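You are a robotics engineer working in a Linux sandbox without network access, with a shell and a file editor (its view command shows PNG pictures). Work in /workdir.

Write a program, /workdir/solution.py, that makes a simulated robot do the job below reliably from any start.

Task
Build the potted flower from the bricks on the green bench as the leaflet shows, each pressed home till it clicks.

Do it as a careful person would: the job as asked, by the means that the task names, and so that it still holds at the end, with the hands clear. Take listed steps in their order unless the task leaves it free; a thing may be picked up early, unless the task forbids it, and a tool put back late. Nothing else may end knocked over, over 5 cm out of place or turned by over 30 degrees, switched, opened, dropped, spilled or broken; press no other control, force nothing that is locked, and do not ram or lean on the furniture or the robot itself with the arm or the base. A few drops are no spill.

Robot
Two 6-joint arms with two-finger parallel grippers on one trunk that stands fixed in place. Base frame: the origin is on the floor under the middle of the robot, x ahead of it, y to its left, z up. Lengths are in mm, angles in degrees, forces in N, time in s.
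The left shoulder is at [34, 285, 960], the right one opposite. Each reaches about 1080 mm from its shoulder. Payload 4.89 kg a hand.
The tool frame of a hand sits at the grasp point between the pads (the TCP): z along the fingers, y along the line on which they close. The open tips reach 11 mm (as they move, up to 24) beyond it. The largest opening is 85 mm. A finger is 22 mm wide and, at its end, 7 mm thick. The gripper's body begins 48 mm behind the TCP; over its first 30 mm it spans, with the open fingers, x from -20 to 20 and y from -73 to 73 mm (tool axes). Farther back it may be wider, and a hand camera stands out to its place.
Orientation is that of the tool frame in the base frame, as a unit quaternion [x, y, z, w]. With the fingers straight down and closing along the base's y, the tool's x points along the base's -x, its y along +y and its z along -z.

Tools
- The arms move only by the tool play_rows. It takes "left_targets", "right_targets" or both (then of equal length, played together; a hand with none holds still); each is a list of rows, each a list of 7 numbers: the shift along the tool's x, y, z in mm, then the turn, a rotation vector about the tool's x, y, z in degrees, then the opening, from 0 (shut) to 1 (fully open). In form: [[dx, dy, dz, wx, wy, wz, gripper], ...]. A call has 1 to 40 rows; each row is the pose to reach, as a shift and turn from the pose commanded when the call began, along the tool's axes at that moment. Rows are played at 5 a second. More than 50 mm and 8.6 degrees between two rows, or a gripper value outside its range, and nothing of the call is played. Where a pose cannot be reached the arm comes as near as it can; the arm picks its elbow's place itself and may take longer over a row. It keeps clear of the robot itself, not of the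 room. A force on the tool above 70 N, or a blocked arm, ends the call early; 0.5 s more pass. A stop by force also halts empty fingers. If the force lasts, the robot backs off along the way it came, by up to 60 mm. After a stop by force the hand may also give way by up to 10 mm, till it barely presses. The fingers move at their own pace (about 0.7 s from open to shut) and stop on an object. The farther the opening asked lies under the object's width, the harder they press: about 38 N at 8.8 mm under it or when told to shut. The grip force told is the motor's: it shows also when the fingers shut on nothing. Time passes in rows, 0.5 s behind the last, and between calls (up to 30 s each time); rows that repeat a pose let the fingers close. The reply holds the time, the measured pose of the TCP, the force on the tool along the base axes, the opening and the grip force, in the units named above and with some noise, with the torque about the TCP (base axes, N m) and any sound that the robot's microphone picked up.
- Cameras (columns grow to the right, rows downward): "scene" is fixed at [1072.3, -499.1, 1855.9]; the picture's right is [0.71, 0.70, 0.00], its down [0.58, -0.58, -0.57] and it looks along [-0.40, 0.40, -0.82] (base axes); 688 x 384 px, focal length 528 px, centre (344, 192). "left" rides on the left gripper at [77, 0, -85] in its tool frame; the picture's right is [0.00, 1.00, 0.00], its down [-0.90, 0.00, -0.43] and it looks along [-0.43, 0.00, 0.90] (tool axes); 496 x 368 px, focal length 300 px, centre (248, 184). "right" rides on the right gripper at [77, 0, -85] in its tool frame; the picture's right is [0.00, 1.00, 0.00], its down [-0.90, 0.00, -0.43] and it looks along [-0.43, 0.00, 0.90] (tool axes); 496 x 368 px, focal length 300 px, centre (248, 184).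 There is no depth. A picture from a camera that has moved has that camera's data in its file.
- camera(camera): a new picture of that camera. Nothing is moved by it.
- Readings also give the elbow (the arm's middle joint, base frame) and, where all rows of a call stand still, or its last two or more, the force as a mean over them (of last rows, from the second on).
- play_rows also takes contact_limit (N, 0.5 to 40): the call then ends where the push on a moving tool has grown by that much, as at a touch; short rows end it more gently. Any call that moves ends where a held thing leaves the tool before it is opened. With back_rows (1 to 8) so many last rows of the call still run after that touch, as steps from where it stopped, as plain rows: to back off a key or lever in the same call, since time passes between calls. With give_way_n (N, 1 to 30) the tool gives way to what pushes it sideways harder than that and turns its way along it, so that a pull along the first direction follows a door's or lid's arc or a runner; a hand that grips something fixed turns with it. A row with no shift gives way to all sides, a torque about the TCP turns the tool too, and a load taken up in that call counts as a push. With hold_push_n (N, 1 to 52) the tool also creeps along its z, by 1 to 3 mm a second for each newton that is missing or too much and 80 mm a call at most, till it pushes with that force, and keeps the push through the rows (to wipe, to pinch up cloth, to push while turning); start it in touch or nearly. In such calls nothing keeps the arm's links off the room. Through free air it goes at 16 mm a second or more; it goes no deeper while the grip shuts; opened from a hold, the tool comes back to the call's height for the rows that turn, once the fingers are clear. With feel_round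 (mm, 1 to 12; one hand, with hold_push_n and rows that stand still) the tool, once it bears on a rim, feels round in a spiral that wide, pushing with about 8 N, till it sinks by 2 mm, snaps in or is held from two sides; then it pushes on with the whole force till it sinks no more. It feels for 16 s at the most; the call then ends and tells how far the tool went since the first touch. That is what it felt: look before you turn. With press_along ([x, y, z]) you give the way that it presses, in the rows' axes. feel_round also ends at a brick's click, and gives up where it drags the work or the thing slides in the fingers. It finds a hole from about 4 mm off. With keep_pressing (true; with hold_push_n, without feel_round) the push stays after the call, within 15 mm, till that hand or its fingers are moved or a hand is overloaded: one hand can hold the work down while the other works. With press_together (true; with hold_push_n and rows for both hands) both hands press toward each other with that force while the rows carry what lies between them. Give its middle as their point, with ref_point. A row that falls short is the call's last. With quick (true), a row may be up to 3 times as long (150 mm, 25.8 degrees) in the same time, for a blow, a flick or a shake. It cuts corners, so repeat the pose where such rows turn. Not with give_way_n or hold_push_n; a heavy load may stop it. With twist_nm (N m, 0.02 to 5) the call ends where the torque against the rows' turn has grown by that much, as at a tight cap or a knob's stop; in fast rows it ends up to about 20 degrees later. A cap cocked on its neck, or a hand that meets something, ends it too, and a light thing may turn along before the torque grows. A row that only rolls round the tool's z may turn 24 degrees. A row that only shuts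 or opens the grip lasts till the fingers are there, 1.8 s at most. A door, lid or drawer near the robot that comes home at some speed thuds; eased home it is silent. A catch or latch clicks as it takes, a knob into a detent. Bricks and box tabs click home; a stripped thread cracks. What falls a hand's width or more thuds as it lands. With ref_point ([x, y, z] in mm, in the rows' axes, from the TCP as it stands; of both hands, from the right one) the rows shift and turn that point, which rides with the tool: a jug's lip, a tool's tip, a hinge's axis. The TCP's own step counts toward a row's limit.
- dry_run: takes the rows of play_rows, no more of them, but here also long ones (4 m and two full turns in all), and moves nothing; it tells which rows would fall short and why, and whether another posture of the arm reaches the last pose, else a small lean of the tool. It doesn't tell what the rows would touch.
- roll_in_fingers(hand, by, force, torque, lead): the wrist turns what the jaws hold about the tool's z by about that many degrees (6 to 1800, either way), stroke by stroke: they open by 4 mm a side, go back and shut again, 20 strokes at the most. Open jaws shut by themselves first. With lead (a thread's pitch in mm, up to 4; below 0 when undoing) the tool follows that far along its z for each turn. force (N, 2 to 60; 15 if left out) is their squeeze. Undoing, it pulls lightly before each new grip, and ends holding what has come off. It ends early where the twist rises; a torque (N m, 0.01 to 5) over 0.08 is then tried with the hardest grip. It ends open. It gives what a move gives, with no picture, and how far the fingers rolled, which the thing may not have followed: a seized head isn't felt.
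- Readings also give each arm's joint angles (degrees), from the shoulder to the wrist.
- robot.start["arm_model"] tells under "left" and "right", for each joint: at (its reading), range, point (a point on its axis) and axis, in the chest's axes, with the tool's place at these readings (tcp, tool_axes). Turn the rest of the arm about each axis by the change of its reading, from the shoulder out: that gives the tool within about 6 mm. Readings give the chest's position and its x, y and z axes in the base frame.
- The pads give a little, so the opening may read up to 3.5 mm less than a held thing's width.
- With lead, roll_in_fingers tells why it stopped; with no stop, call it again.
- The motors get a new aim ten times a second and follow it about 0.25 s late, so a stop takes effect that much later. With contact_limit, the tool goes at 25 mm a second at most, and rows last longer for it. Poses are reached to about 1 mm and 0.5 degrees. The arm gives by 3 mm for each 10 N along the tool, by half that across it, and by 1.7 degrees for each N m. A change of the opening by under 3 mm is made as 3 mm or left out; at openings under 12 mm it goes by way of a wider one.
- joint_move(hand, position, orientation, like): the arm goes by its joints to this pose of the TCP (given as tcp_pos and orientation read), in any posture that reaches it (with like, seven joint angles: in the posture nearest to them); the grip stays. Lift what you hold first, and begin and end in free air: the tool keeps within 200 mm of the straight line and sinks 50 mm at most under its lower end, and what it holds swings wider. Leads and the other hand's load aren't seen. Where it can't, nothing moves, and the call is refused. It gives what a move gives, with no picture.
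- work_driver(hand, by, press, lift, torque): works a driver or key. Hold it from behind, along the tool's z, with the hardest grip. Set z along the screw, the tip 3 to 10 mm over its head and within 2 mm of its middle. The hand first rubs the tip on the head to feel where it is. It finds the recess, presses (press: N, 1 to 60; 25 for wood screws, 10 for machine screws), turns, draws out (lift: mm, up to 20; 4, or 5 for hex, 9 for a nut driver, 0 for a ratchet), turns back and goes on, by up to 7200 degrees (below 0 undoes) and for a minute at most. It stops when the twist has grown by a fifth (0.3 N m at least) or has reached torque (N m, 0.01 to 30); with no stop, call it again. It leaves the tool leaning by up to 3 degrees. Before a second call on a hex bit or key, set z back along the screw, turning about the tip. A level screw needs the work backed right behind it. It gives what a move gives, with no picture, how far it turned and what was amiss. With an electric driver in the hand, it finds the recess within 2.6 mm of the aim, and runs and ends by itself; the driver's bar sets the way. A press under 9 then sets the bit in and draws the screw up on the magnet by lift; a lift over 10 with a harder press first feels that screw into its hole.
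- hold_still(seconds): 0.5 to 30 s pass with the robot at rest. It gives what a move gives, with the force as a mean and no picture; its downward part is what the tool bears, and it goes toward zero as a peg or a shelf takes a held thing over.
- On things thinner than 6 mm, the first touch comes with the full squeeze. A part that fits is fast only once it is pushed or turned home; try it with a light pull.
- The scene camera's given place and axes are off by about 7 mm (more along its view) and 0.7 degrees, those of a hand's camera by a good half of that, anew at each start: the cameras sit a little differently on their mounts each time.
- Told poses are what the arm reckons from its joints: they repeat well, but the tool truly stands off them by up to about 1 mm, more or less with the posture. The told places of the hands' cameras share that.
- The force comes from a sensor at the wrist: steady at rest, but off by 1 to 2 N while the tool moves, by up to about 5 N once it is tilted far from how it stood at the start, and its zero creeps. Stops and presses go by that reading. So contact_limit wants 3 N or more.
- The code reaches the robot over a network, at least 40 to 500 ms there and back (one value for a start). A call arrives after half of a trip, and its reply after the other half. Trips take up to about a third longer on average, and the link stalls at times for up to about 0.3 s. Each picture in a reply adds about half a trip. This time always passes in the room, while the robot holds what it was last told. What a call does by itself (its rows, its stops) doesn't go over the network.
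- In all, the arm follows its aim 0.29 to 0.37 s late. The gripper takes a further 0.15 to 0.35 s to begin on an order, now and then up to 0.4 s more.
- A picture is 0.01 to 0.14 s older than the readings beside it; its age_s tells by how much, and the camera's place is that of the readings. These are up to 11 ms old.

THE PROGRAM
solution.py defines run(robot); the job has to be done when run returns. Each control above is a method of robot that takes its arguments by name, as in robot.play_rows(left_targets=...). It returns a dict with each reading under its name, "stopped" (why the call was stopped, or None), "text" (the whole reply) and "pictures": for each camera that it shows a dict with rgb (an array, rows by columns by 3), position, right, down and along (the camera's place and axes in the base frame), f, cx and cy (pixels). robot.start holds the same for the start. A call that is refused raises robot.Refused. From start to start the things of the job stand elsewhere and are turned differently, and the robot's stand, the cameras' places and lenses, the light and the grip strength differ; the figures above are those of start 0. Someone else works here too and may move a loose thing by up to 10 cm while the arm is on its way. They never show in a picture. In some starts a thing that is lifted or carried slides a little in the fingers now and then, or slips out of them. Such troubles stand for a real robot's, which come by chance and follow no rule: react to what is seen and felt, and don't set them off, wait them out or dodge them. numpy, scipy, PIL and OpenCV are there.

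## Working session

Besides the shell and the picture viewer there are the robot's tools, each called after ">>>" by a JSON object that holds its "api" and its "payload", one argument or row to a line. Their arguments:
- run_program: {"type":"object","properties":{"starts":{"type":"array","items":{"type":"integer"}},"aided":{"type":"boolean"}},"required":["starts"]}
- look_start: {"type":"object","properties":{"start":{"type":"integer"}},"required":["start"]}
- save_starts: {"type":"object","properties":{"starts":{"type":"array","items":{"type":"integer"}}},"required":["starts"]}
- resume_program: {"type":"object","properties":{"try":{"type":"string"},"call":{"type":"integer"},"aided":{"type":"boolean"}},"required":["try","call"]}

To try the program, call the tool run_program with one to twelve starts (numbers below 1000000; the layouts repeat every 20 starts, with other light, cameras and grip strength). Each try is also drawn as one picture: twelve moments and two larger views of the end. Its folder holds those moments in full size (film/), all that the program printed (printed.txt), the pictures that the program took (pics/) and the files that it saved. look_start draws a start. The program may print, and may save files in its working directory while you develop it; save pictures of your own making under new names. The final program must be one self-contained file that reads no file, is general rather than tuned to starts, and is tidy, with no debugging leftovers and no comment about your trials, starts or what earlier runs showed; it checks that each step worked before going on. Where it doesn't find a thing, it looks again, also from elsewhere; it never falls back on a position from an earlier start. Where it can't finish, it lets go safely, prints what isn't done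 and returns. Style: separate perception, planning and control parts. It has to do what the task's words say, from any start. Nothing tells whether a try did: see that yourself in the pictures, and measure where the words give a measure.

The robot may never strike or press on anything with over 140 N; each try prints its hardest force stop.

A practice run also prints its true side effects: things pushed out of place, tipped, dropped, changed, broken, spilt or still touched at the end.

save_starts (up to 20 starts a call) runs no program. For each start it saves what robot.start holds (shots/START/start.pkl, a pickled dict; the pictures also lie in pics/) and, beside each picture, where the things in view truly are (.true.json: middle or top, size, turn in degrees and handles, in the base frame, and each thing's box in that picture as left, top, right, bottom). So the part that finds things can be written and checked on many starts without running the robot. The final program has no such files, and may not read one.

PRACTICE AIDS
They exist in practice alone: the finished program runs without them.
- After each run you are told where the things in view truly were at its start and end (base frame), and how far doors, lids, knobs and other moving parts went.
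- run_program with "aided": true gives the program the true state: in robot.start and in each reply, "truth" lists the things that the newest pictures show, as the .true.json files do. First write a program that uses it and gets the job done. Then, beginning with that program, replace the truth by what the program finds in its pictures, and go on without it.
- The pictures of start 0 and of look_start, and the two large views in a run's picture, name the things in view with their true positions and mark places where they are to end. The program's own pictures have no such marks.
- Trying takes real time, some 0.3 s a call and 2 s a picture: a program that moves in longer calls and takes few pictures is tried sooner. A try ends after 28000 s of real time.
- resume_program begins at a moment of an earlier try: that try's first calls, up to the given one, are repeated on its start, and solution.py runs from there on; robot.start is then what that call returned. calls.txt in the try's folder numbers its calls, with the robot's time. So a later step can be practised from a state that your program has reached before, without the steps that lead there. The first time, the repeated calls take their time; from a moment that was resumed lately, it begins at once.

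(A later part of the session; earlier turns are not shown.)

View /tmp/m.png

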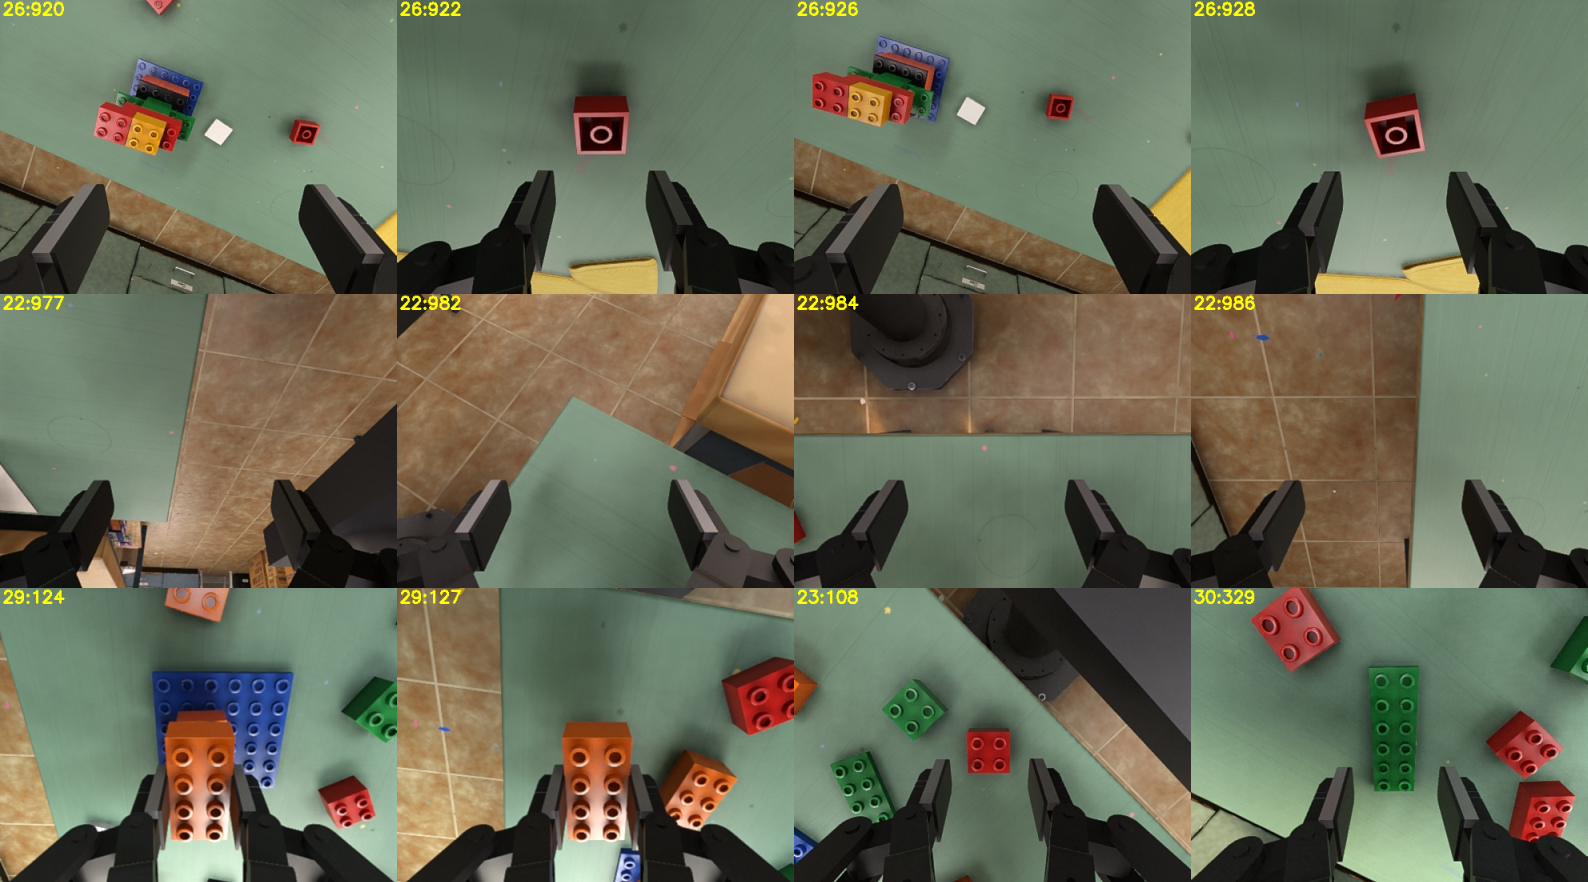

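```bash
cd /workdir && wc -l src/*.py && cat src/a_model.py src/b_see.py
```

```text
   282 src/a_model.py
   394 src/b_see.py
    56 src/b_see2.py
   478 src/b_see3.py
   484 src/c_plan.py
   120 src/d_control.py
   531 src/e_job.py
  2345 total
"""Builds the potted flower of the brick leaflet.

The file has five parts: what is known beforehand (bricks, leaflet, robot), perception, planning,
control, and the job itself. Lengths are in mm, angles in degrees, forces in N; a pose is a 4 x 4 matrix.
"""
from collections import namedtuple
from dataclasses import dataclass
from functools import cached_property, lru_cache
from itertools import islice, pairwise, product
from operator import itemgetter

import cv2
import numpy as np
from scipy.optimize import least_squares
from scipy.spatial.transform import Rotation

# ======================================================================================================
# What is known beforehand
# ======================================================================================================

PITCH, PLAY = 16.0, 0.2
BRICK, PLATE = 19.2, 6.4
STUD_HEIGHT, STUD_RADII, BEVEL = 4.2, (4.65, 2.85), 0.15
WALL, TUBE_RADII = 3.0, (6.6, 4.8)
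USUAL_BENCH_HEIGHT = 740.0


def stud_grid(long, wide):
    return PITCH * np.array([(i - (long - 1) / 2, j - (wide - 1) / 2)
                             for i in range(long) for j in range(wide)]).reshape(-1, 2)


class Kind(namedtuple("Kind", "colour long wide height studded")):
    """A sort of part. Its frame sits in the middle of its underside, x along its length, z up."""

    @property
    def size(self):
        return np.array([self.long * PITCH - PLAY, self.wide * PITCH - PLAY, self.height])

    @property
    def top(self):
        return self.height + STUD_HEIGHT * self.studded

    @property
    def studs(self):
        return stud_grid(self.long, self.wide * self.studded)

    @property
    def tubes(self):
        return stud_grid(self.long - 1, self.wide - 1)

    @property
    def symmetry(self):
        """The smallest turn about its upright that leaves it looking the same."""
        return 90 if self.long == self.wide else 180

    def __str__(self):
        sort = "brick" if self.height == BRICK else "plate" if self.studded else "tile"
        return f"{self.colour} {self.wide}x{self.long} {sort}"


BASE = Kind("blue", 6, 6, PLATE, True)
POT = Kind("orange", 4, 2, BRICK, True)
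SOIL = Kind("black", 4, 2, PLATE, True)
STEM = Kind("green", 2, 2, BRICK, True)
LEAVES = Kind("green", 6, 2, PLATE, True)
LONG_PETAL = Kind("red", 4, 2, BRICK, True)
SHORT_PETAL = Kind("red", 2, 2, BRICK, True)
HEART = Kind("yellow", 2, 2, BRICK, True)
CAP = Kind("white", 2, 2, PLATE, False)

# The leaflet's steps 2 to 11, layer on layer over the base plate: (kind, x, y in studs, turn).
LAYERS = (
    ((POT, 0, -1, 0), (POT, 0, 1, 0)),
    ((POT, -1, 0, 90), (POT, 1, 0, 90)),
    ((SOIL, 0, -1, 0), (SOIL, 0, 1, 0)),
    ((STEM, 0, 0, 0),),
    ((LEAVES, 0, 0, 0),),
    ((STEM, 0, 0, 0),),
    ((LONG_PETAL, 0, 0, 0),),
    ((HEART, 0, 0, 0), (SHORT_PETAL, -2, 0, 0), (SHORT_PETAL, 2, 0, 0)),
    ((LONG_PETAL, 0, 0, 0),),
    ((CAP, 0, 0, 0),),
)

LEAFLET_WIDTH, LEAFLET_HEIGHT, LEAFLET_DEPTH, LEAFLET_LEAN = 420.0, 297.0, 193.0, 27.0

ARM_FOOT = {"right": np.array([60.0, -420.0, 960.0]), "left": np.array([60.0, 420.0, 960.0])}
ARM_INWARD = {"right": 1.0, "left": -1.0}
UPPER_ARM, FOREARM, WRIST_ASIDE, WRIST_AHEAD, WRIST_TO_TCP = 425.0, 392.0, 136.0, 100.0, 242.0
FULL_OPENING, FINGER_WIDTH = 85.0, 22.0
CORNERS = np.array([(x, y, z) for x in (-1, 1) for y in (-1, 1) for z in (-1, 1)])
CAMERA_MOUNT = np.array([[0, -0.90251, -0.43067, 76.9], [1, 0, 0, 0], [0, -0.43067, 0.90251, -84.3], [0, 0, 0, 1]])


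def tip_reach(opening):
    """How far the fingertips stand beyond the TCP: they swing on links as they close."""
    return np.sqrt(57.5 ** 2 - (opening / 2 - 5.5) ** 2) - 33.1


def pose(position=(0, 0, 0), turn=(0, 0, 0)):
    """A pose from a position and a rotation vector."""
    result = np.eye(4)
    result[:3, :3] = cv2.Rodrigues(np.radians(np.array(turn, float)))[0]
    result[:3, 3] = position
    return result


def level_pose(x, y, z, yaw):
    return pose((x, y, z), (0, 0, yaw))


def shifted(start, shift):
    """The same pose, moved along the base axes."""
    return pose(shift) @ start


def inverse(frame):
    return np.linalg.inv(frame)


def carry(frame, points):
    return np.asarray(points) @ frame[:3, :3].T + frame[:3, 3]


def heading(vector):
    return np.degrees(np.arctan2(vector[..., 1], vector[..., 0]))


def wrap(angle, period=360.0):
    return (angle + period / 2) % period - period / 2


def distance(first, second):
    return np.linalg.norm(first[:3, 3] - second[:3, 3])


def turn_between(first, second):
    return np.degrees(np.arccos(np.clip((np.sum(first[:3, :3] * second[:3, :3]) - 1) / 2, -1, 1)))


def tool_pose(position, yaw, tilt=0.0):
    """Fingers down, turned by yaw, then tilted about their closing line; a positive tilt lifts the camera.

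    Arrays of positions and angles give a stack of poses.
    """
    x, y, z, yaw, tilt = np.broadcast_arrays(*np.moveaxis(position, -1, 0), np.radians(yaw), np.radians(tilt))
    cos, sin, down, lean, zero = np.cos(yaw), np.sin(yaw), -np.cos(tilt), np.sin(tilt), np.zeros(x.shape)
    rows = np.array([[down * cos, -sin, -lean * cos, x], [down * sin, cos, -lean * sin, y],
                     [lean, zero, down, z], [zero, zero, zero, zero + 1]])
    return np.moveaxis(rows, (0, 1), (-2, -1))


def yaw_and_tilt(tool):
    yaw = heading(tool[:3, 1]) - 90
    return yaw, np.degrees(np.arctan2(tool[2, 0], -tool[2, 2]))


@lru_cache(maxsize=None)
def hand_balls(opening):
    """Balls (x, y, z, radius in the tool frame) that cover the fingers, and those that cover the rest."""
    half, tip = opening / 2, tip_reach(opening)
    fingers = [(x, side * (half + radius), tip - back, radius) for side in (-1, 1)
               for back, radius in ((3.5, 3.5), (9, 4), (15, 5), (22, 6), (30, 7))
               for x in np.linspace(radius - 11, 11 - radius, 4)]
    joint, knuckle = np.array([half + 22, tip - 51]), np.array([59, -80])
    body = [(x, side * y, z, 10) for side in (-1, 1) for x in (-9, 9)
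            for y, z in [(half + 11, tip - 40)] + [joint + (knuckle - joint) * t for t in (0, 0.33, 0.66, 1)]]
    body += [(0, y, -70, 22) for y in (-36, -12, 12, 36)] + [(0, 0, -100, 39), (50, 0, -105, 20)]
    body += [(84, y, -97, 27) for y in (-10, 10)]
    return np.array(fingers), np.array(body, float)


def leaflet_boxes(foot, margin):
    """The leaning board and the prop behind it; their frame is in the middle of the board's lower edge."""
    board = foot @ pose(turn=(-LEAFLET_LEAN, 0, 0)) @ pose((0, 2, LEAFLET_HEIGHT / 2))
    prop = foot @ pose((0, LEAFLET_DEPTH - 55, 75))
    return [(board, np.array([LEAFLET_WIDTH / 2, 2, LEAFLET_HEIGHT / 2]) + margin),
            (prop, np.array([LEAFLET_WIDTH / 2, 55, 75]) + margin)]


def stand_boxes(side):
    """What a hand may meet of the robot itself: the beam, the post on it, and the other arm when it is parked."""
    return [(pose((0, 0, 905)), np.array([140, 560, 65])), (pose((0, 0, 1050)), np.array([70, 70, 450])),
            (pose((50, 440 * ARM_INWARD[side], 1200)), np.array([200, 170, 260]))]


def corners_of(box):
    frame, half = box
    return carry(frame, CORNERS * half)


def box_gaps(centres, radii, boxes, ample):
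    """For each row of balls: the least gap between them and any of the boxes, but no more than `ample`."""
    gaps, radii = np.full(centres.shape[:2], ample), np.broadcast_to(radii, centres.shape[:2])
    low, high = (centres - radii[..., None] - ample), (centres + radii[..., None] + ample)
    least, most = low.min((0, 1), initial=np.inf), high.max((0, 1), initial=-np.inf)
    for frame, half in boxes:
        middle, extent = frame[:3, 3], np.abs(frame[:3, :3]) @ half
        if (least < middle + extent).all() and (most > middle - extent).all():
            near = (low[..., 2] < middle[2] + extent[2]) & (low[..., 0] < middle[0] + extent[0])
            outside = np.abs((centres[near] - middle) @ frame[:3, :3]) - half
            apart = np.linalg.norm(np.maximum(outside, 0), axis=1) + np.minimum(outside.max(1), 0)
            gaps[near] = np.minimum(gaps[near], apart - radii[near])
    return gaps.min(1)


Slot = namedtuple("Slot", "step kind place")


def leaflet_slots():
    """Where each part belongs in the base plate's frame, in building order."""
    slots, floor = [], BASE.height
    for step, layer in enumerate(LAYERS, start=2):
        slots += [Slot(step, kind, level_pose(x * PITCH, y * PITCH, floor, turn)) for kind, x, y, turn in layer]
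        floor += layer[0][0].height
    return slots


def studs_under(number):
    """The studs that a slot's part goes onto, in the slot's frame."""
    slot = SLOTS[number]
    below = [part for part in assembly(inverse(slot.place), number) if abs(part.pose[2, 3] + part.kind.height) < 1]
    studs = np.vstack([carry(part.pose, np.pad(part.kind.studs, ((0, 0), (0, 1)))) for part in below])
    return studs[(np.abs(studs[:, :2]) < slot.kind.size[:2] / 2).all(1), :2]


SLOTS = leaflet_slots()
KINDS = tuple(dict.fromkeys(slot.kind for slot in SLOTS))


@dataclass(eq=False)
class Part:
    """`blur` tells how coarse the picture was in which it was found, in mm for each pixel."""

    kind: Kind
    pose: np.ndarray
    blur: float = 1.0

    @property
    def middle(self):
        return carry(self.pose, (0, 0, self.kind.height / 2))

    @property
    def upright(self):
        return self.pose[2, 2] > 0.99

    @cached_property
    def box(self):
        """Its bounds with the studs, as (pose of the middle, half sizes)."""
        half = np.append(self.kind.size[:2], self.kind.top) / 2
        return self.pose @ pose((0, 0, half[2])), half

    @property
    def lowest(self):
        return corners_of(self.box)[:, 2].min()

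    def stands_on(self, height):
        return self.upright and abs(self.pose[2, 3] - height) < 2.5


def put_down(part, height):
    """The part raised or lowered till it lies on a level top."""
    return Part(part.kind, shifted(part.pose, (0, 0, height - part.lowest)))


def moved(parts, frame):
    return [Part(part.kind, frame @ part.pose) for part in parts]


def assembly(base_pose, count):
    """The base plate with the first so many parts on it."""
    return [Part(BASE, base_pose)] + [Part(slot.kind, base_pose @ slot.place) for slot in SLOTS[:count]]


class Trouble(Exception):
    """A step that did not work out; the job decides what to try next."""


# A picture that makes no sense may also upset the sums; that is dealt with like any other trouble.
SETBACKS = (Trouble, ValueError, IndexError, cv2.error)


# ======================================================================================================
# Perception
# ======================================================================================================

LABELS = {name: number for number, name in
          enumerate(("other", "bench", "grey", "white", "black", "red", "orange", "yellow", "green", "blue"))}
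BENCH_COLOUR = np.float32([120, 150, 128])
PATTERN_TRUST, EDGE_ERROR = 0.5, 1.5
FINE_REACHES = (4, 3, 2, 1.5, 1.2, 1.2)
ON_BENCH, ANY_HEIGHT = (10, 10, 0.3, 0.05, 0.05, 10), (10, 10, 8, 0.5, 0.5, 10)


def sample(image, pixels):
    """The image, interpolated at an array (rows x columns x 2) of pixel places."""
    return cv2.remap(image, np.float32(pixels - 0.5), None, cv2.INTER_LINEAR, borderMode=cv2.BORDER_REPLICATE)


class View:
    """One picture with its camera. `fix` is how the camera truly sits against its told place, if that is known."""

    def __init__(self, picture, fix=None, opening=None):
        self.told = pose(picture["position"])
        self.told[:3, :3] = Rotation.from_matrix(np.c_[picture["right"], picture["down"], picture["along"]]).as_matrix()
        self.picture, self.opening = picture, opening
        self.fix, self.spread, self.doubt = (np.eye(4), ANY_HEIGHT, 6.0) if fix is None else (fix, ON_BENCH, 1.5)
        self.focal, self.centre = picture["f"], np.array([picture["cx"], picture["cy"]])
        self.rgb = np.float32(picture["rgb"])
        self.size = np.array(self.rgb.shape[1::-1])

    @property
    def camera(self):
        return self.told @ self.fix

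    @property
    def tool(self):
        return self.told @ inverse(CAMERA_MOUNT)

    def pinhole(self, local):
        return self.focal * local[..., :2] / np.maximum(local[..., 2:], 1.0) + self.centre

    def project(self, points):
        return self.pinhole(carry(inverse(self.camera), points))

    def scale_at(self, point):
        """Pixels for each millimetre."""
        return self.focal / max(carry(inverse(self.camera), point)[2], 1.0)

    def blur_at(self, point):
        """How many millimetres of a level top one pixel spans there; one at the least."""
        sight = self.camera[:3, 3] - point
        return max(1.0, sight @ sight / max(sight[2], 1.0) / self.focal)

    def on_level(self, pixels, height):
        """Where the rays through these pixels meet a level plane."""
        flat = (np.asarray(pixels, float) - self.centre) / self.focal
        rays = np.concatenate([flat, np.ones_like(flat[..., :1])], -1) @ self.camera[:3, :3].T
        return self.camera[:3, 3] + rays * ((self.camera[2, 3] - height) / np.maximum(-rays[..., 2:], 1e-3))

    def look_up(self, image, pixels):
        at = np.clip(pixels, 0, self.size - 1).astype(np.int32)
        return image[at[..., 1], at[..., 0]]

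    def cover(self, solids):
        """A mask of where convex solids show, each given by its corners."""
        mask = np.zeros(self.rgb.shape[:2], np.uint8)
        for corners in solids:
            if carry(inverse(self.camera), corners)[:, 2].max() > 10:
                hull = cv2.convexHull(np.int32(np.clip(self.project(corners) - 0.5, -1e4, 1e4) * 8))
                cv2.fillConvexPoly(mask, hull, 1, shift=3)
        return mask > 0

    def silhouette(self, parts):
        return self.cover(carry(part.pose, solid) for part in parts for solid in solid_model(part.kind))

    @cached_property
    def open_field(self):
        """A mask of the pixels that are neither on the border nor behind the hand's own fingers."""
        mask = np.zeros(self.rgb.shape[:2], np.uint8)
        mask[3:-3, 3:-3] = 1
        if self.opening is not None:
            balls = np.vstack(hand_balls(round(self.opening)))
            local = carry(inverse(CAMERA_MOUNT @ self.fix), balls[:, :3])
            for middle, radius in zip(local, balls[:, 3]):
                if middle[2] > 2 * radius:
                    spot = tuple(int(value) for value in self.pinhole(middle))
                    cv2.circle(mask, spot, int(self.focal * (1.25 * radius + self.doubt) / middle[2]), 0, -1)
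        return mask > 0

    @cached_property
    def smooth(self):
        return cv2.GaussianBlur(self.rgb, (0, 0), 0.7)

    @cached_property
    def labels(self):
        """A colour name for each pixel, judged against the bench round it to cancel light and colour cast."""
< truncated lines 388-403 >
...ale & (value < 0.7)),
                 "grey": pale,
                 "red": (hue < 11) & (saturation > 0.2),
                 "orange": (hue < 34) & (saturation > 0.25),
                 "yellow": (hue > 34) & (hue < 65) & (saturation > 0.3),
                 "green": (hue > 105) & (hue < 165) & (saturation > 0.36),
                 "blue": (hue > 200) & (hue < 255)}
        return np.select(list(tests.values()), [LABELS[name] for name in tests]).astype(np.uint8)

    def shows(self, *colours):
        return np.any([self.labels == LABELS[colour] for colour in colours], 0) & self.open_field

    @cached_property
    def slopes(self):
        return [cv2.Sobel(self.smooth, cv2.CV_32F, 1 - axis, axis, scale=0.125) for axis in (0, 1)]

    @cached_property
    def noise(self):
        """The colour slope (levels for each pixel) that grain alone makes."""
        return max(0.8, float(np.median(np.linalg.norm(self.slopes[0][::3, ::3], axis=2))))

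    @cached_property
    def grain(self):
        """Edge directions as complex numbers of doubled angle: size 1 on a clear edge, 0 on plain ground."""
        x, y = self.slopes
        xx, yy, xy = (cv2.GaussianBlur((a * b).sum(2), (0, 0), 0.8) for a, b in ((x, x), (y, y), (x, y)))
        return np.complex64((xx - yy + 2j * xy) / (xx + yy + (4 * self.noise) ** 2) * self.open_field)


@lru_cache(maxsize=None)
def solid_model(kind):
    """The corners of a part's body and of each of its studs."""
    angles = np.arange(8) * np.pi / 4
    stud = np.array([(STUD_RADII[0] * np.cos(a), STUD_RADII[0] * np.sin(a), z)
                     for a in angles for z in (kind.height, kind.top)])
    return [(CORNERS + (0, 0, 1)) * kind.size / 2] + [stud + (x, y, 0) for x, y in kind.studs]


def rim_points(kind, inset):
    """Points round the underside, so far in from its edge, each with the direction of that edge."""
    half, axes = kind.size / 2 - inset, np.eye(3)
    return np.array([(t * (half[along] - 2) * axes[along] + side * half[1 - along] * axes[1 - along], axes[along])
                     for along in (0, 1) for side in (-1, 1) for t in np.linspace(-1, 1, int(half[along] / 2))])


@lru_cache(maxsize=None)
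def edge_model(kind):
    """Points on a part's edges, each as five rows: place, direction, the two faces' normals, the faces' widths.

    The last number marks the fine pattern: the studs on top, the tubes and the rim underneath.
    """
    rows, size, axes = [], kind.size - (2 * BEVEL, 2 * BEVEL, 0), np.eye(3)
    for along, first, second in ((0, 1, 2), (1, 0, 2), (2, 0, 1)):
        for a, b in ((-1, -1), (-1, 1), (1, -1), (1, 1)):
            corner = (a * axes[first] + b * axes[second] + axes[2]) * size / 2
            for t in np.linspace(-1, 1, int(size[along] / 2.2)) * (size[along] / 2 - 1.5):
                rows.append((corner + t * axes[along], axes[along], a * axes[first], b * axes[second],
                             (size[second], size[first], 0)))
    for middles, radii, z, face in ((kind.studs, STUD_RADII, kind.top, axes[2]), (kind.tubes, TUBE_RADII, 0, -axes[2])):
        for x, y in middles:
            for step in range(20):
                radius, c, s = radii[step % 2], np.cos(step * np.pi / 10), np.sin(step * np.pi / 10)
                rows.append(((x + radius * c, y + radius * s, z), (-s, c, 0), face, face, (99, 99, 1)))
    rows += [(*row, -axes[2], -axes[2], (99, 99, 1)) for row in rim_points(kind, WALL)]
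    return np.array(rows, float)


def hidden_by(part, eye, points):
    """Which of the points the part's body or studs hide from the eye."""
    to_part = inverse(part.pose)
    start = carry(to_part, points)
    way = carry(to_part, eye) - start
    way[np.abs(way) < 1e-9] = 1e-9
    half = part.kind.size / 2 - (BEVEL, BEVEL, 0) - 0.05
    low, high = ((0, 0, part.kind.height / 2) + np.array([-half, half])[:, None] - start) / way
    enter, leave = np.minimum(low, high).max(1), np.maximum(low, high).min(1)
    hidden = (enter < leave) & (leave > 0)
    if part.kind.studded:
        for level in part.kind.height + STUD_HEIGHT * np.array([0.0, 0.33, 0.66, 0.98]):
            t = (level - start[:, 2]) / way[:, 2]
            spot = start[:, :2] + t[:, None] * way[:, :2]
            hidden |= ((t > -1e-6) & (np.abs(spot) < half[:2]).all(1)
                       & (np.linalg.norm(spot % PITCH - PITCH / 2, axis=1) < STUD_RADII[0] + 0.3))
    return hidden


def unhidden(view, points, parts):
    eye = view.camera[:3, 3]
    seen = np.ones(len(points), bool)
    for part in parts:
        seen[seen] = ~hidden_by(part, eye, points[seen])
    return seen


def visible_edges(view, parts, others=()):
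    """The edge points of the parts that face the camera unhidden: places, directions, whether in the pattern."""
    eye, found = view.camera[:3, 3], []
    for part in parts:
        model = edge_model(part.kind)
        sight = carry(inverse(part.pose), eye) - model[:, 0]
        facing = np.einsum("nkj,nj->nk", model[:, 2:4], sight) / np.sum(sight ** 2, 1, keepdims=True)
        breadth = facing * model[:, 4, :2] * view.focal
        model = model[(breadth.max(1) > 0) & ((breadth.min(1) <= 0) | (breadth.min(1) > 3))]
        found.append(np.c_[carry(part.pose, model[:, 0]), model[:, 1] @ part.pose[:3, :3].T, model[:, 4, 2]])
    found = np.vstack(found)
    found = found[unhidden(view, found[:, :3], [*parts, *others])]
    return found[:, :3], found[:, 3:6], found[:, 6] > 0


def visible_faces(view, parts, others=()):
    """Points spread over the parts' unhidden faces, with the colour label that each should show."""
    eye, points, labels = view.camera[:3, 3], [], []
    for part in parts:
        half = part.kind.size / 2
        ticks = [np.linspace(-1, 1, max(1, round(h / 4))) * (h - 4) if h > 5 else np.zeros(1) for h in half]
        for axis in range(3):
            side = np.sign((carry(inverse(part.pose), eye) - (0, 0, half[2]))[axis])
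            if axis == 2 or half[2] > 5:
                grid = np.meshgrid(*[[side * half[i]] if i == axis else ticks[i] for i in range(3)])
                face = np.stack(grid, -1).reshape(-1, 3) + (0, 0, half[2] + 0.1 * (axis == 2))
                face = rim_points(part.kind, WALL / 2)[:, 0] if axis == 2 and side < 0 else face
                points.append(carry(part.pose, face))
                labels.append(np.full(len(face), LABELS[part.kind.colour]))
    points, labels = np.vstack(points), np.concatenate(labels)
    seen = unhidden(view, points, [*parts, *others])
    return points[seen], labels[seen]


def image_normals(view, points, directions):
    pixels = view.project(points)
    along = view.project(points + 0.1 * directions) - pixels
    along /= np.maximum(np.linalg.norm(along, axis=1, keepdims=True), 1e-9)
    return pixels, along[:, ::-1] * (1, -1)


def nearest_edges(view, pixels, normals, reach):
    """Along each normal: the offset of the most likely picture edge, and how clear it is (0 to 1)."""
    steps = np.arange(-np.ceil(reach + 1), np.ceil(reach + 1) + 0.1, 0.5)
    line = pixels[:, None] + steps[None, :, None] * normals[:, None]
    along = (normals[:, ::-1] * (1, -1))[:, None]
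    profile = sum(sample(view.smooth, line + aside * along) for aside in (-0.8, 0, 0.8)) / 3
    slope = np.linalg.norm(profile[:, 2:] - profile[:, :-2], axis=2)
    before, at, after = slope[:, :-2], slope[:, 1:-1], slope[:, 2:]
    peak = (at >= before) & (at > after)
    offsets = steps[2:-2] + 0.25 * (before - after) / np.minimum(before - 2 * at + after, -1e-6)
    merit = peak * np.sqrt(at) * np.exp(-np.minimum((offsets / reach) ** 2, 50))
    best = (np.arange(len(pixels)), merit.argmax(1))
    clear = at[best] ** 2 / (at[best] ** 2 + (5 * view.noise) ** 2)
    return np.where(peak[best], offsets[best], 0), clear * peak[best]


def align(sights, spread, reaches=FINE_REACHES):
    """Finds the numbers that lay model edges on picture edges.

    `sights(numbers)` lists (view, camera pose, parts, the pose to carry them by, things in front of them);
    `spread` is how far each number is expected to stray from zero.
    """
    spread, numbers = np.array(spread, float), np.zeros(len(spread))
    for reach in reaches:
        matches = []
        for view, camera, parts, frame, others in sights(numbers):
            undo = view.camera @ inverse(camera) @ frame
            points, directions, fine = visible_edges(view, [Part(p.kind, undo @ p.pose) for p in parts], others)
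            pixels, normals = image_normals(view, points, directions)
            keep = view.look_up(view.open_field, pixels) & (~fine | (reach <= 4))
            if keep.sum() < 12:
                return None
            pixels, normals = pixels[keep], normals[keep]
            offsets, clear = nearest_edges(view, pixels, normals, reach)
            matches.append((carry(inverse(undo), points[keep]), normals, np.sum(pixels * normals, 1) + offsets,
                            clear * np.where(fine[keep], PATTERN_TRUST, 1.0)))

        def misses(trial):
            return np.concatenate([np.sum(view.pinhole(carry(inverse(camera) @ frame, points)) * normals, 1) - aim
                                   for (view, camera, _, frame, _), (points, normals, aim, _)
                                   in zip(sights(trial), matches)])

        trust, miss = np.concatenate([match[3] for match in matches]), misses(numbers)
        slopes = np.stack([misses(numbers + 0.01 * unit) - miss for unit in np.eye(len(spread))], 1) / 0.01
        step = np.zeros(len(spread))
        for _ in range(4):
            weights = trust / (1 + ((miss + slopes @ step) / (0.4 * reach)) ** 2) ** 2 / EDGE_ERROR ** 2
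            step = -np.linalg.solve(slopes.T @ (weights[:, None] * slopes) + np.diag(spread ** -2.0),
                                    slopes.T @ (weights * miss) + numbers / spread ** 2)
        numbers = numbers + step
    return numbers


def settle(views, parts, frame, spread, others=(), pivot=None, reaches=FINE_REACHES):
    """Refines the pose of a rigid group; it may shift along and turn about the pivot's axes within `spread`."""
    pivot = pose(frame[:3, 3]) if pivot is None else pivot
    rest = inverse(pivot) @ frame

    def placed(numbers):
        return pivot @ pose(numbers[:3], numbers[3:]) @ rest

    numbers = align(lambda trial: [(view, view.camera, parts, placed(trial), others) for view in views],
                    spread, reaches)
    return frame if numbers is None else placed(numbers)


Match = namedtuple("Match", "edges colour seen pattern")


def judge(view, parts, others=()):
    """How well the picture bears the parts out: the share of edges, of colour, and of the parts that is in view."""
    points, directions, fine = visible_edges(view, parts, others)
    pixels, normals = image_normals(view, points, directions)
    keep = view.look_up(view.open_field, pixels)
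    faces, labels = visible_faces(view, parts, others)
    spots = view.project(faces)
    shown = view.look_up(view.open_field, spots)
    if keep.sum() < 12 or not shown.any():
        return Match(0.0, 0.0, 0.0, 0.0)
    offsets, clear = nearest_edges(view, pixels[keep], normals[keep], 2.0)
    agree = (view.look_up(view.grain, pixels[keep]) * np.conj(normals[keep] @ (1, 1j)) ** 2).real > 0
    support = np.sqrt(clear) * agree * (np.abs(offsets) < 1.2)
    edges = np.mean([support[group].mean() for group in (fine[keep], ~fine[keep]) if group.sum() > 5])
    colour = np.mean(view.look_up(view.labels, spots[shown]) == labels[shown])
    return Match(edges, colour, keep.mean(), support[fine[keep]].sum() / max(fine[keep].sum(), 1))


def judge_loose(view, part, others):
    """The same for one loose part. A tile has no studs to go by, so its top must not show the underside's pattern."""
    match = judge(view, [part], others)
    if not part.kind.studded and not match.pattern:
        turned_over = Part(part.kind, part.pose @ pose((0, 0, part.kind.height), (180, 0, 0)))
        if judge(view, [turned_over], others).pattern > 0.5:
            return match._replace(edges=0.0)
    return match


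def thinned(array, count):
    return array[np.linspace(0, len(array) - 1, min(len(array), count)).astype(int)]


def sweep(view, parts, frames, shifts, others=()):
    """Tries each pose at each shift in the picture; gives the one that fits best, shifted level."""
    best_score, best = -1.0, frames[0]
    for frame in frames:
        placed = moved(parts, frame)
        points, directions, fine = visible_edges(view, placed, others)
        faces, labels = visible_faces(view, placed, others)
        if len(points) < 12 or not len(faces):
            continue
        spots = view.project(thinned(faces, 30))
        score = 0.5 * (view.look_up(view.labels, spots + shifts[:, None]) == thinned(labels, 30)).mean(1)
        likely = np.argsort(-score, kind="stable")[:500]
        score = score[likely]
        for group, share in ((fine, 0.4), (~fine, 0.6 if fine.any() else 1.0)):
            if group.any():
                pixels, normals = image_normals(view, thinned(points[group], 70), thinned(directions[group], 70))
                grain = view.look_up(view.grain, pixels + shifts[likely, None])
                score += share * (grain @ np.complex64(np.conj(normals @ (1, 1j)) ** 2)).real / len(pixels)
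        if score.max() > best_score:
            middle = points.mean(0)
            way = view.on_level(view.project(middle) + shifts[likely[score.argmax()]], middle[2]) - middle
            best_score, best = score.max(), shifted(frame, way)
    return best


def shift_grid(radius, step):
    ticks = np.arange(-int(radius / step), int(radius / step) + 1) * step
    grid = np.stack(np.meshgrid(ticks, ticks), -1).reshape(-1, 2)
    return np.float32(grid[np.linalg.norm(grid, axis=1) <= radius + 1e-6])


def turned(frame, angles):
    """The pose turned about the upright through its own origin, once for each angle."""
    return [level_pose(*frame[:3, 3], angle) @ pose(-frame[:3, 3]) @ frame for angle in angles]


def find_near(view, parts, frame, radius, angles, others=(), spread=ON_BENCH):
    """The pose of a rigid group that lies within the radius of a guess, turned by one of the angles."""
    scale, loose_height = view.scale_at(frame[:3, 3]), spread[2] > 2
    step = max(1.5, 1.2 * scale)
    frame = sweep(view, parts, turned(frame, angles), shift_grid(radius * scale, step), others)
    if loose_height:
        sight = (frame - view.camera)[:3, 3] / distance(frame, view.camera)
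        frames = [shifted(trial, depth * sight) for trial in turned(frame, (-3, 0, 3)) for depth in range(-24, 25, 4)]
        frame = sweep(view, parts, frames, shift_grid(15 * step, step), others)
    frame = sweep(view, parts, turned(frame, (-4, -2, 0, 2, 4)), shift_grid(3 * step, step / 2), others)
    return settle([view], parts, frame, spread, others, reaches=(7, 5, 5) * loose_height + FINE_REACHES)
```

```bash
cd /workdir && cat src/b_see2.py
```

```text
@lru_cache(maxsize=None)
def leaflet_probes():
    """Points in the leaflet's frame, with what each earns if it shows paper and if it shows bench."""
    half, lean = LEAFLET_WIDTH / 2, pose(turn=(-LEAFLET_LEAN, 0, 0))
    across, up = np.linspace(25 - half, half - 25, 12), np.linspace(25, LEAFLET_HEIGHT - 25, 7)
    rows = [(*carry(lean, (x, 0, z)), 0.5, -0.5) for x in across[::2] for z in up[1::2]]
    for gap in (4, 10, 22):
        rows += [(*carry(lean, (x, 0, gap)), 1, -1) for x in across]
        rows += [(x, -gap, 0, -1, 1) for x in across]
        for side in (-1, 1):
            rows += [(*carry(lean, (side * (half - gap), 0, z)), 1, -1) for z in up]
            rows += [(*carry(lean, (side * (half + gap), 0, z)), -0.5, 0.3) for z in up]
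    return np.array(rows, np.float32)


def leaflet_scores(view, trials, bench):
    """How well each trial (x, y, yaw of the leaflet's lower edge) parts paper from bench, up to 1."""
    probes = leaflet_probes()
    foot, turn = trials[:, :2] @ (1, 1j), np.exp(1j * np.radians(trials[:, 2]))
    flat = foot[:, None] + turn[:, None] * (probes[:, :2] @ (1, 1j))
    pixels = view.project(np.stack([flat.real, flat.imag, np.broadcast_to(probes[:, 2] + bench, flat.shape)], -1))
    earned = (view.look_up(view.shows("white", "grey"), pixels) @ probes[:, 3]
              + view.look_up(view.shows("bench"), pixels) @ probes[:, 4])
    eye = (view.camera[:2, 3] @ (1, 1j) - foot) / turn
    height, lean = view.camera[2, 3] - bench, np.radians(LEAFLET_LEAN)
    facing = (height * np.sin(lean) - eye.imag * np.cos(lean)) / np.hypot(np.abs(eye), height)
    return earned * np.clip(facing / 0.35, 0, 1) / np.maximum(probes[:, 3:].max(1), 0).sum()


def leaflet_share(view, leaflet):
    return leaflet_scores(view, np.array([[*leaflet[:2, 3], heading(leaflet[:3, 0])]]), leaflet[2, 3])[0]


def find_leaflet(views, bench):
    """The leaflet's pose and the largest share of its outline that one view bears out."""
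    def scores(trials):
        return sum(leaflet_scores(view, trials, bench) * (0.5 if view.opening is None else 1) for view in views)

    seeds = []
    for view in views:
        border = grown(opened(view.shows("white", "grey"), 3), 5) & view.shows("bench")
        seeds.append(view.on_level(np.argwhere(border)[:, ::-1], bench)[:, :2])
    seeds = np.unique(np.round(np.vstack(seeds) / 20), axis=0) * 20
    seeds = seeds[np.linalg.norm(seeds, axis=1) < 1500]
    if not len(seeds):
        return None, 0.0
    batches = [np.c_[seeds, np.full(len(seeds), yaw)] for yaw in range(0, 360, 6)]
    best = np.vstack(batches)[np.concatenate([scores(batch) for batch in batches]).argmax()]
    for shift, turn in ((12, 2.0), (5, 1.0), (2, 0.4)):
        ticks = np.arange(-4, 5)
        trials = best + np.stack(np.meshgrid(ticks * shift, ticks * shift, ticks * turn), -1).reshape(-1, 3)
        best = trials[scores(trials).argmax()]
    leaflet = level_pose(*best[:2], bench, best[2])
    return leaflet, max(leaflet_share(view, leaflet) for view in views)
```

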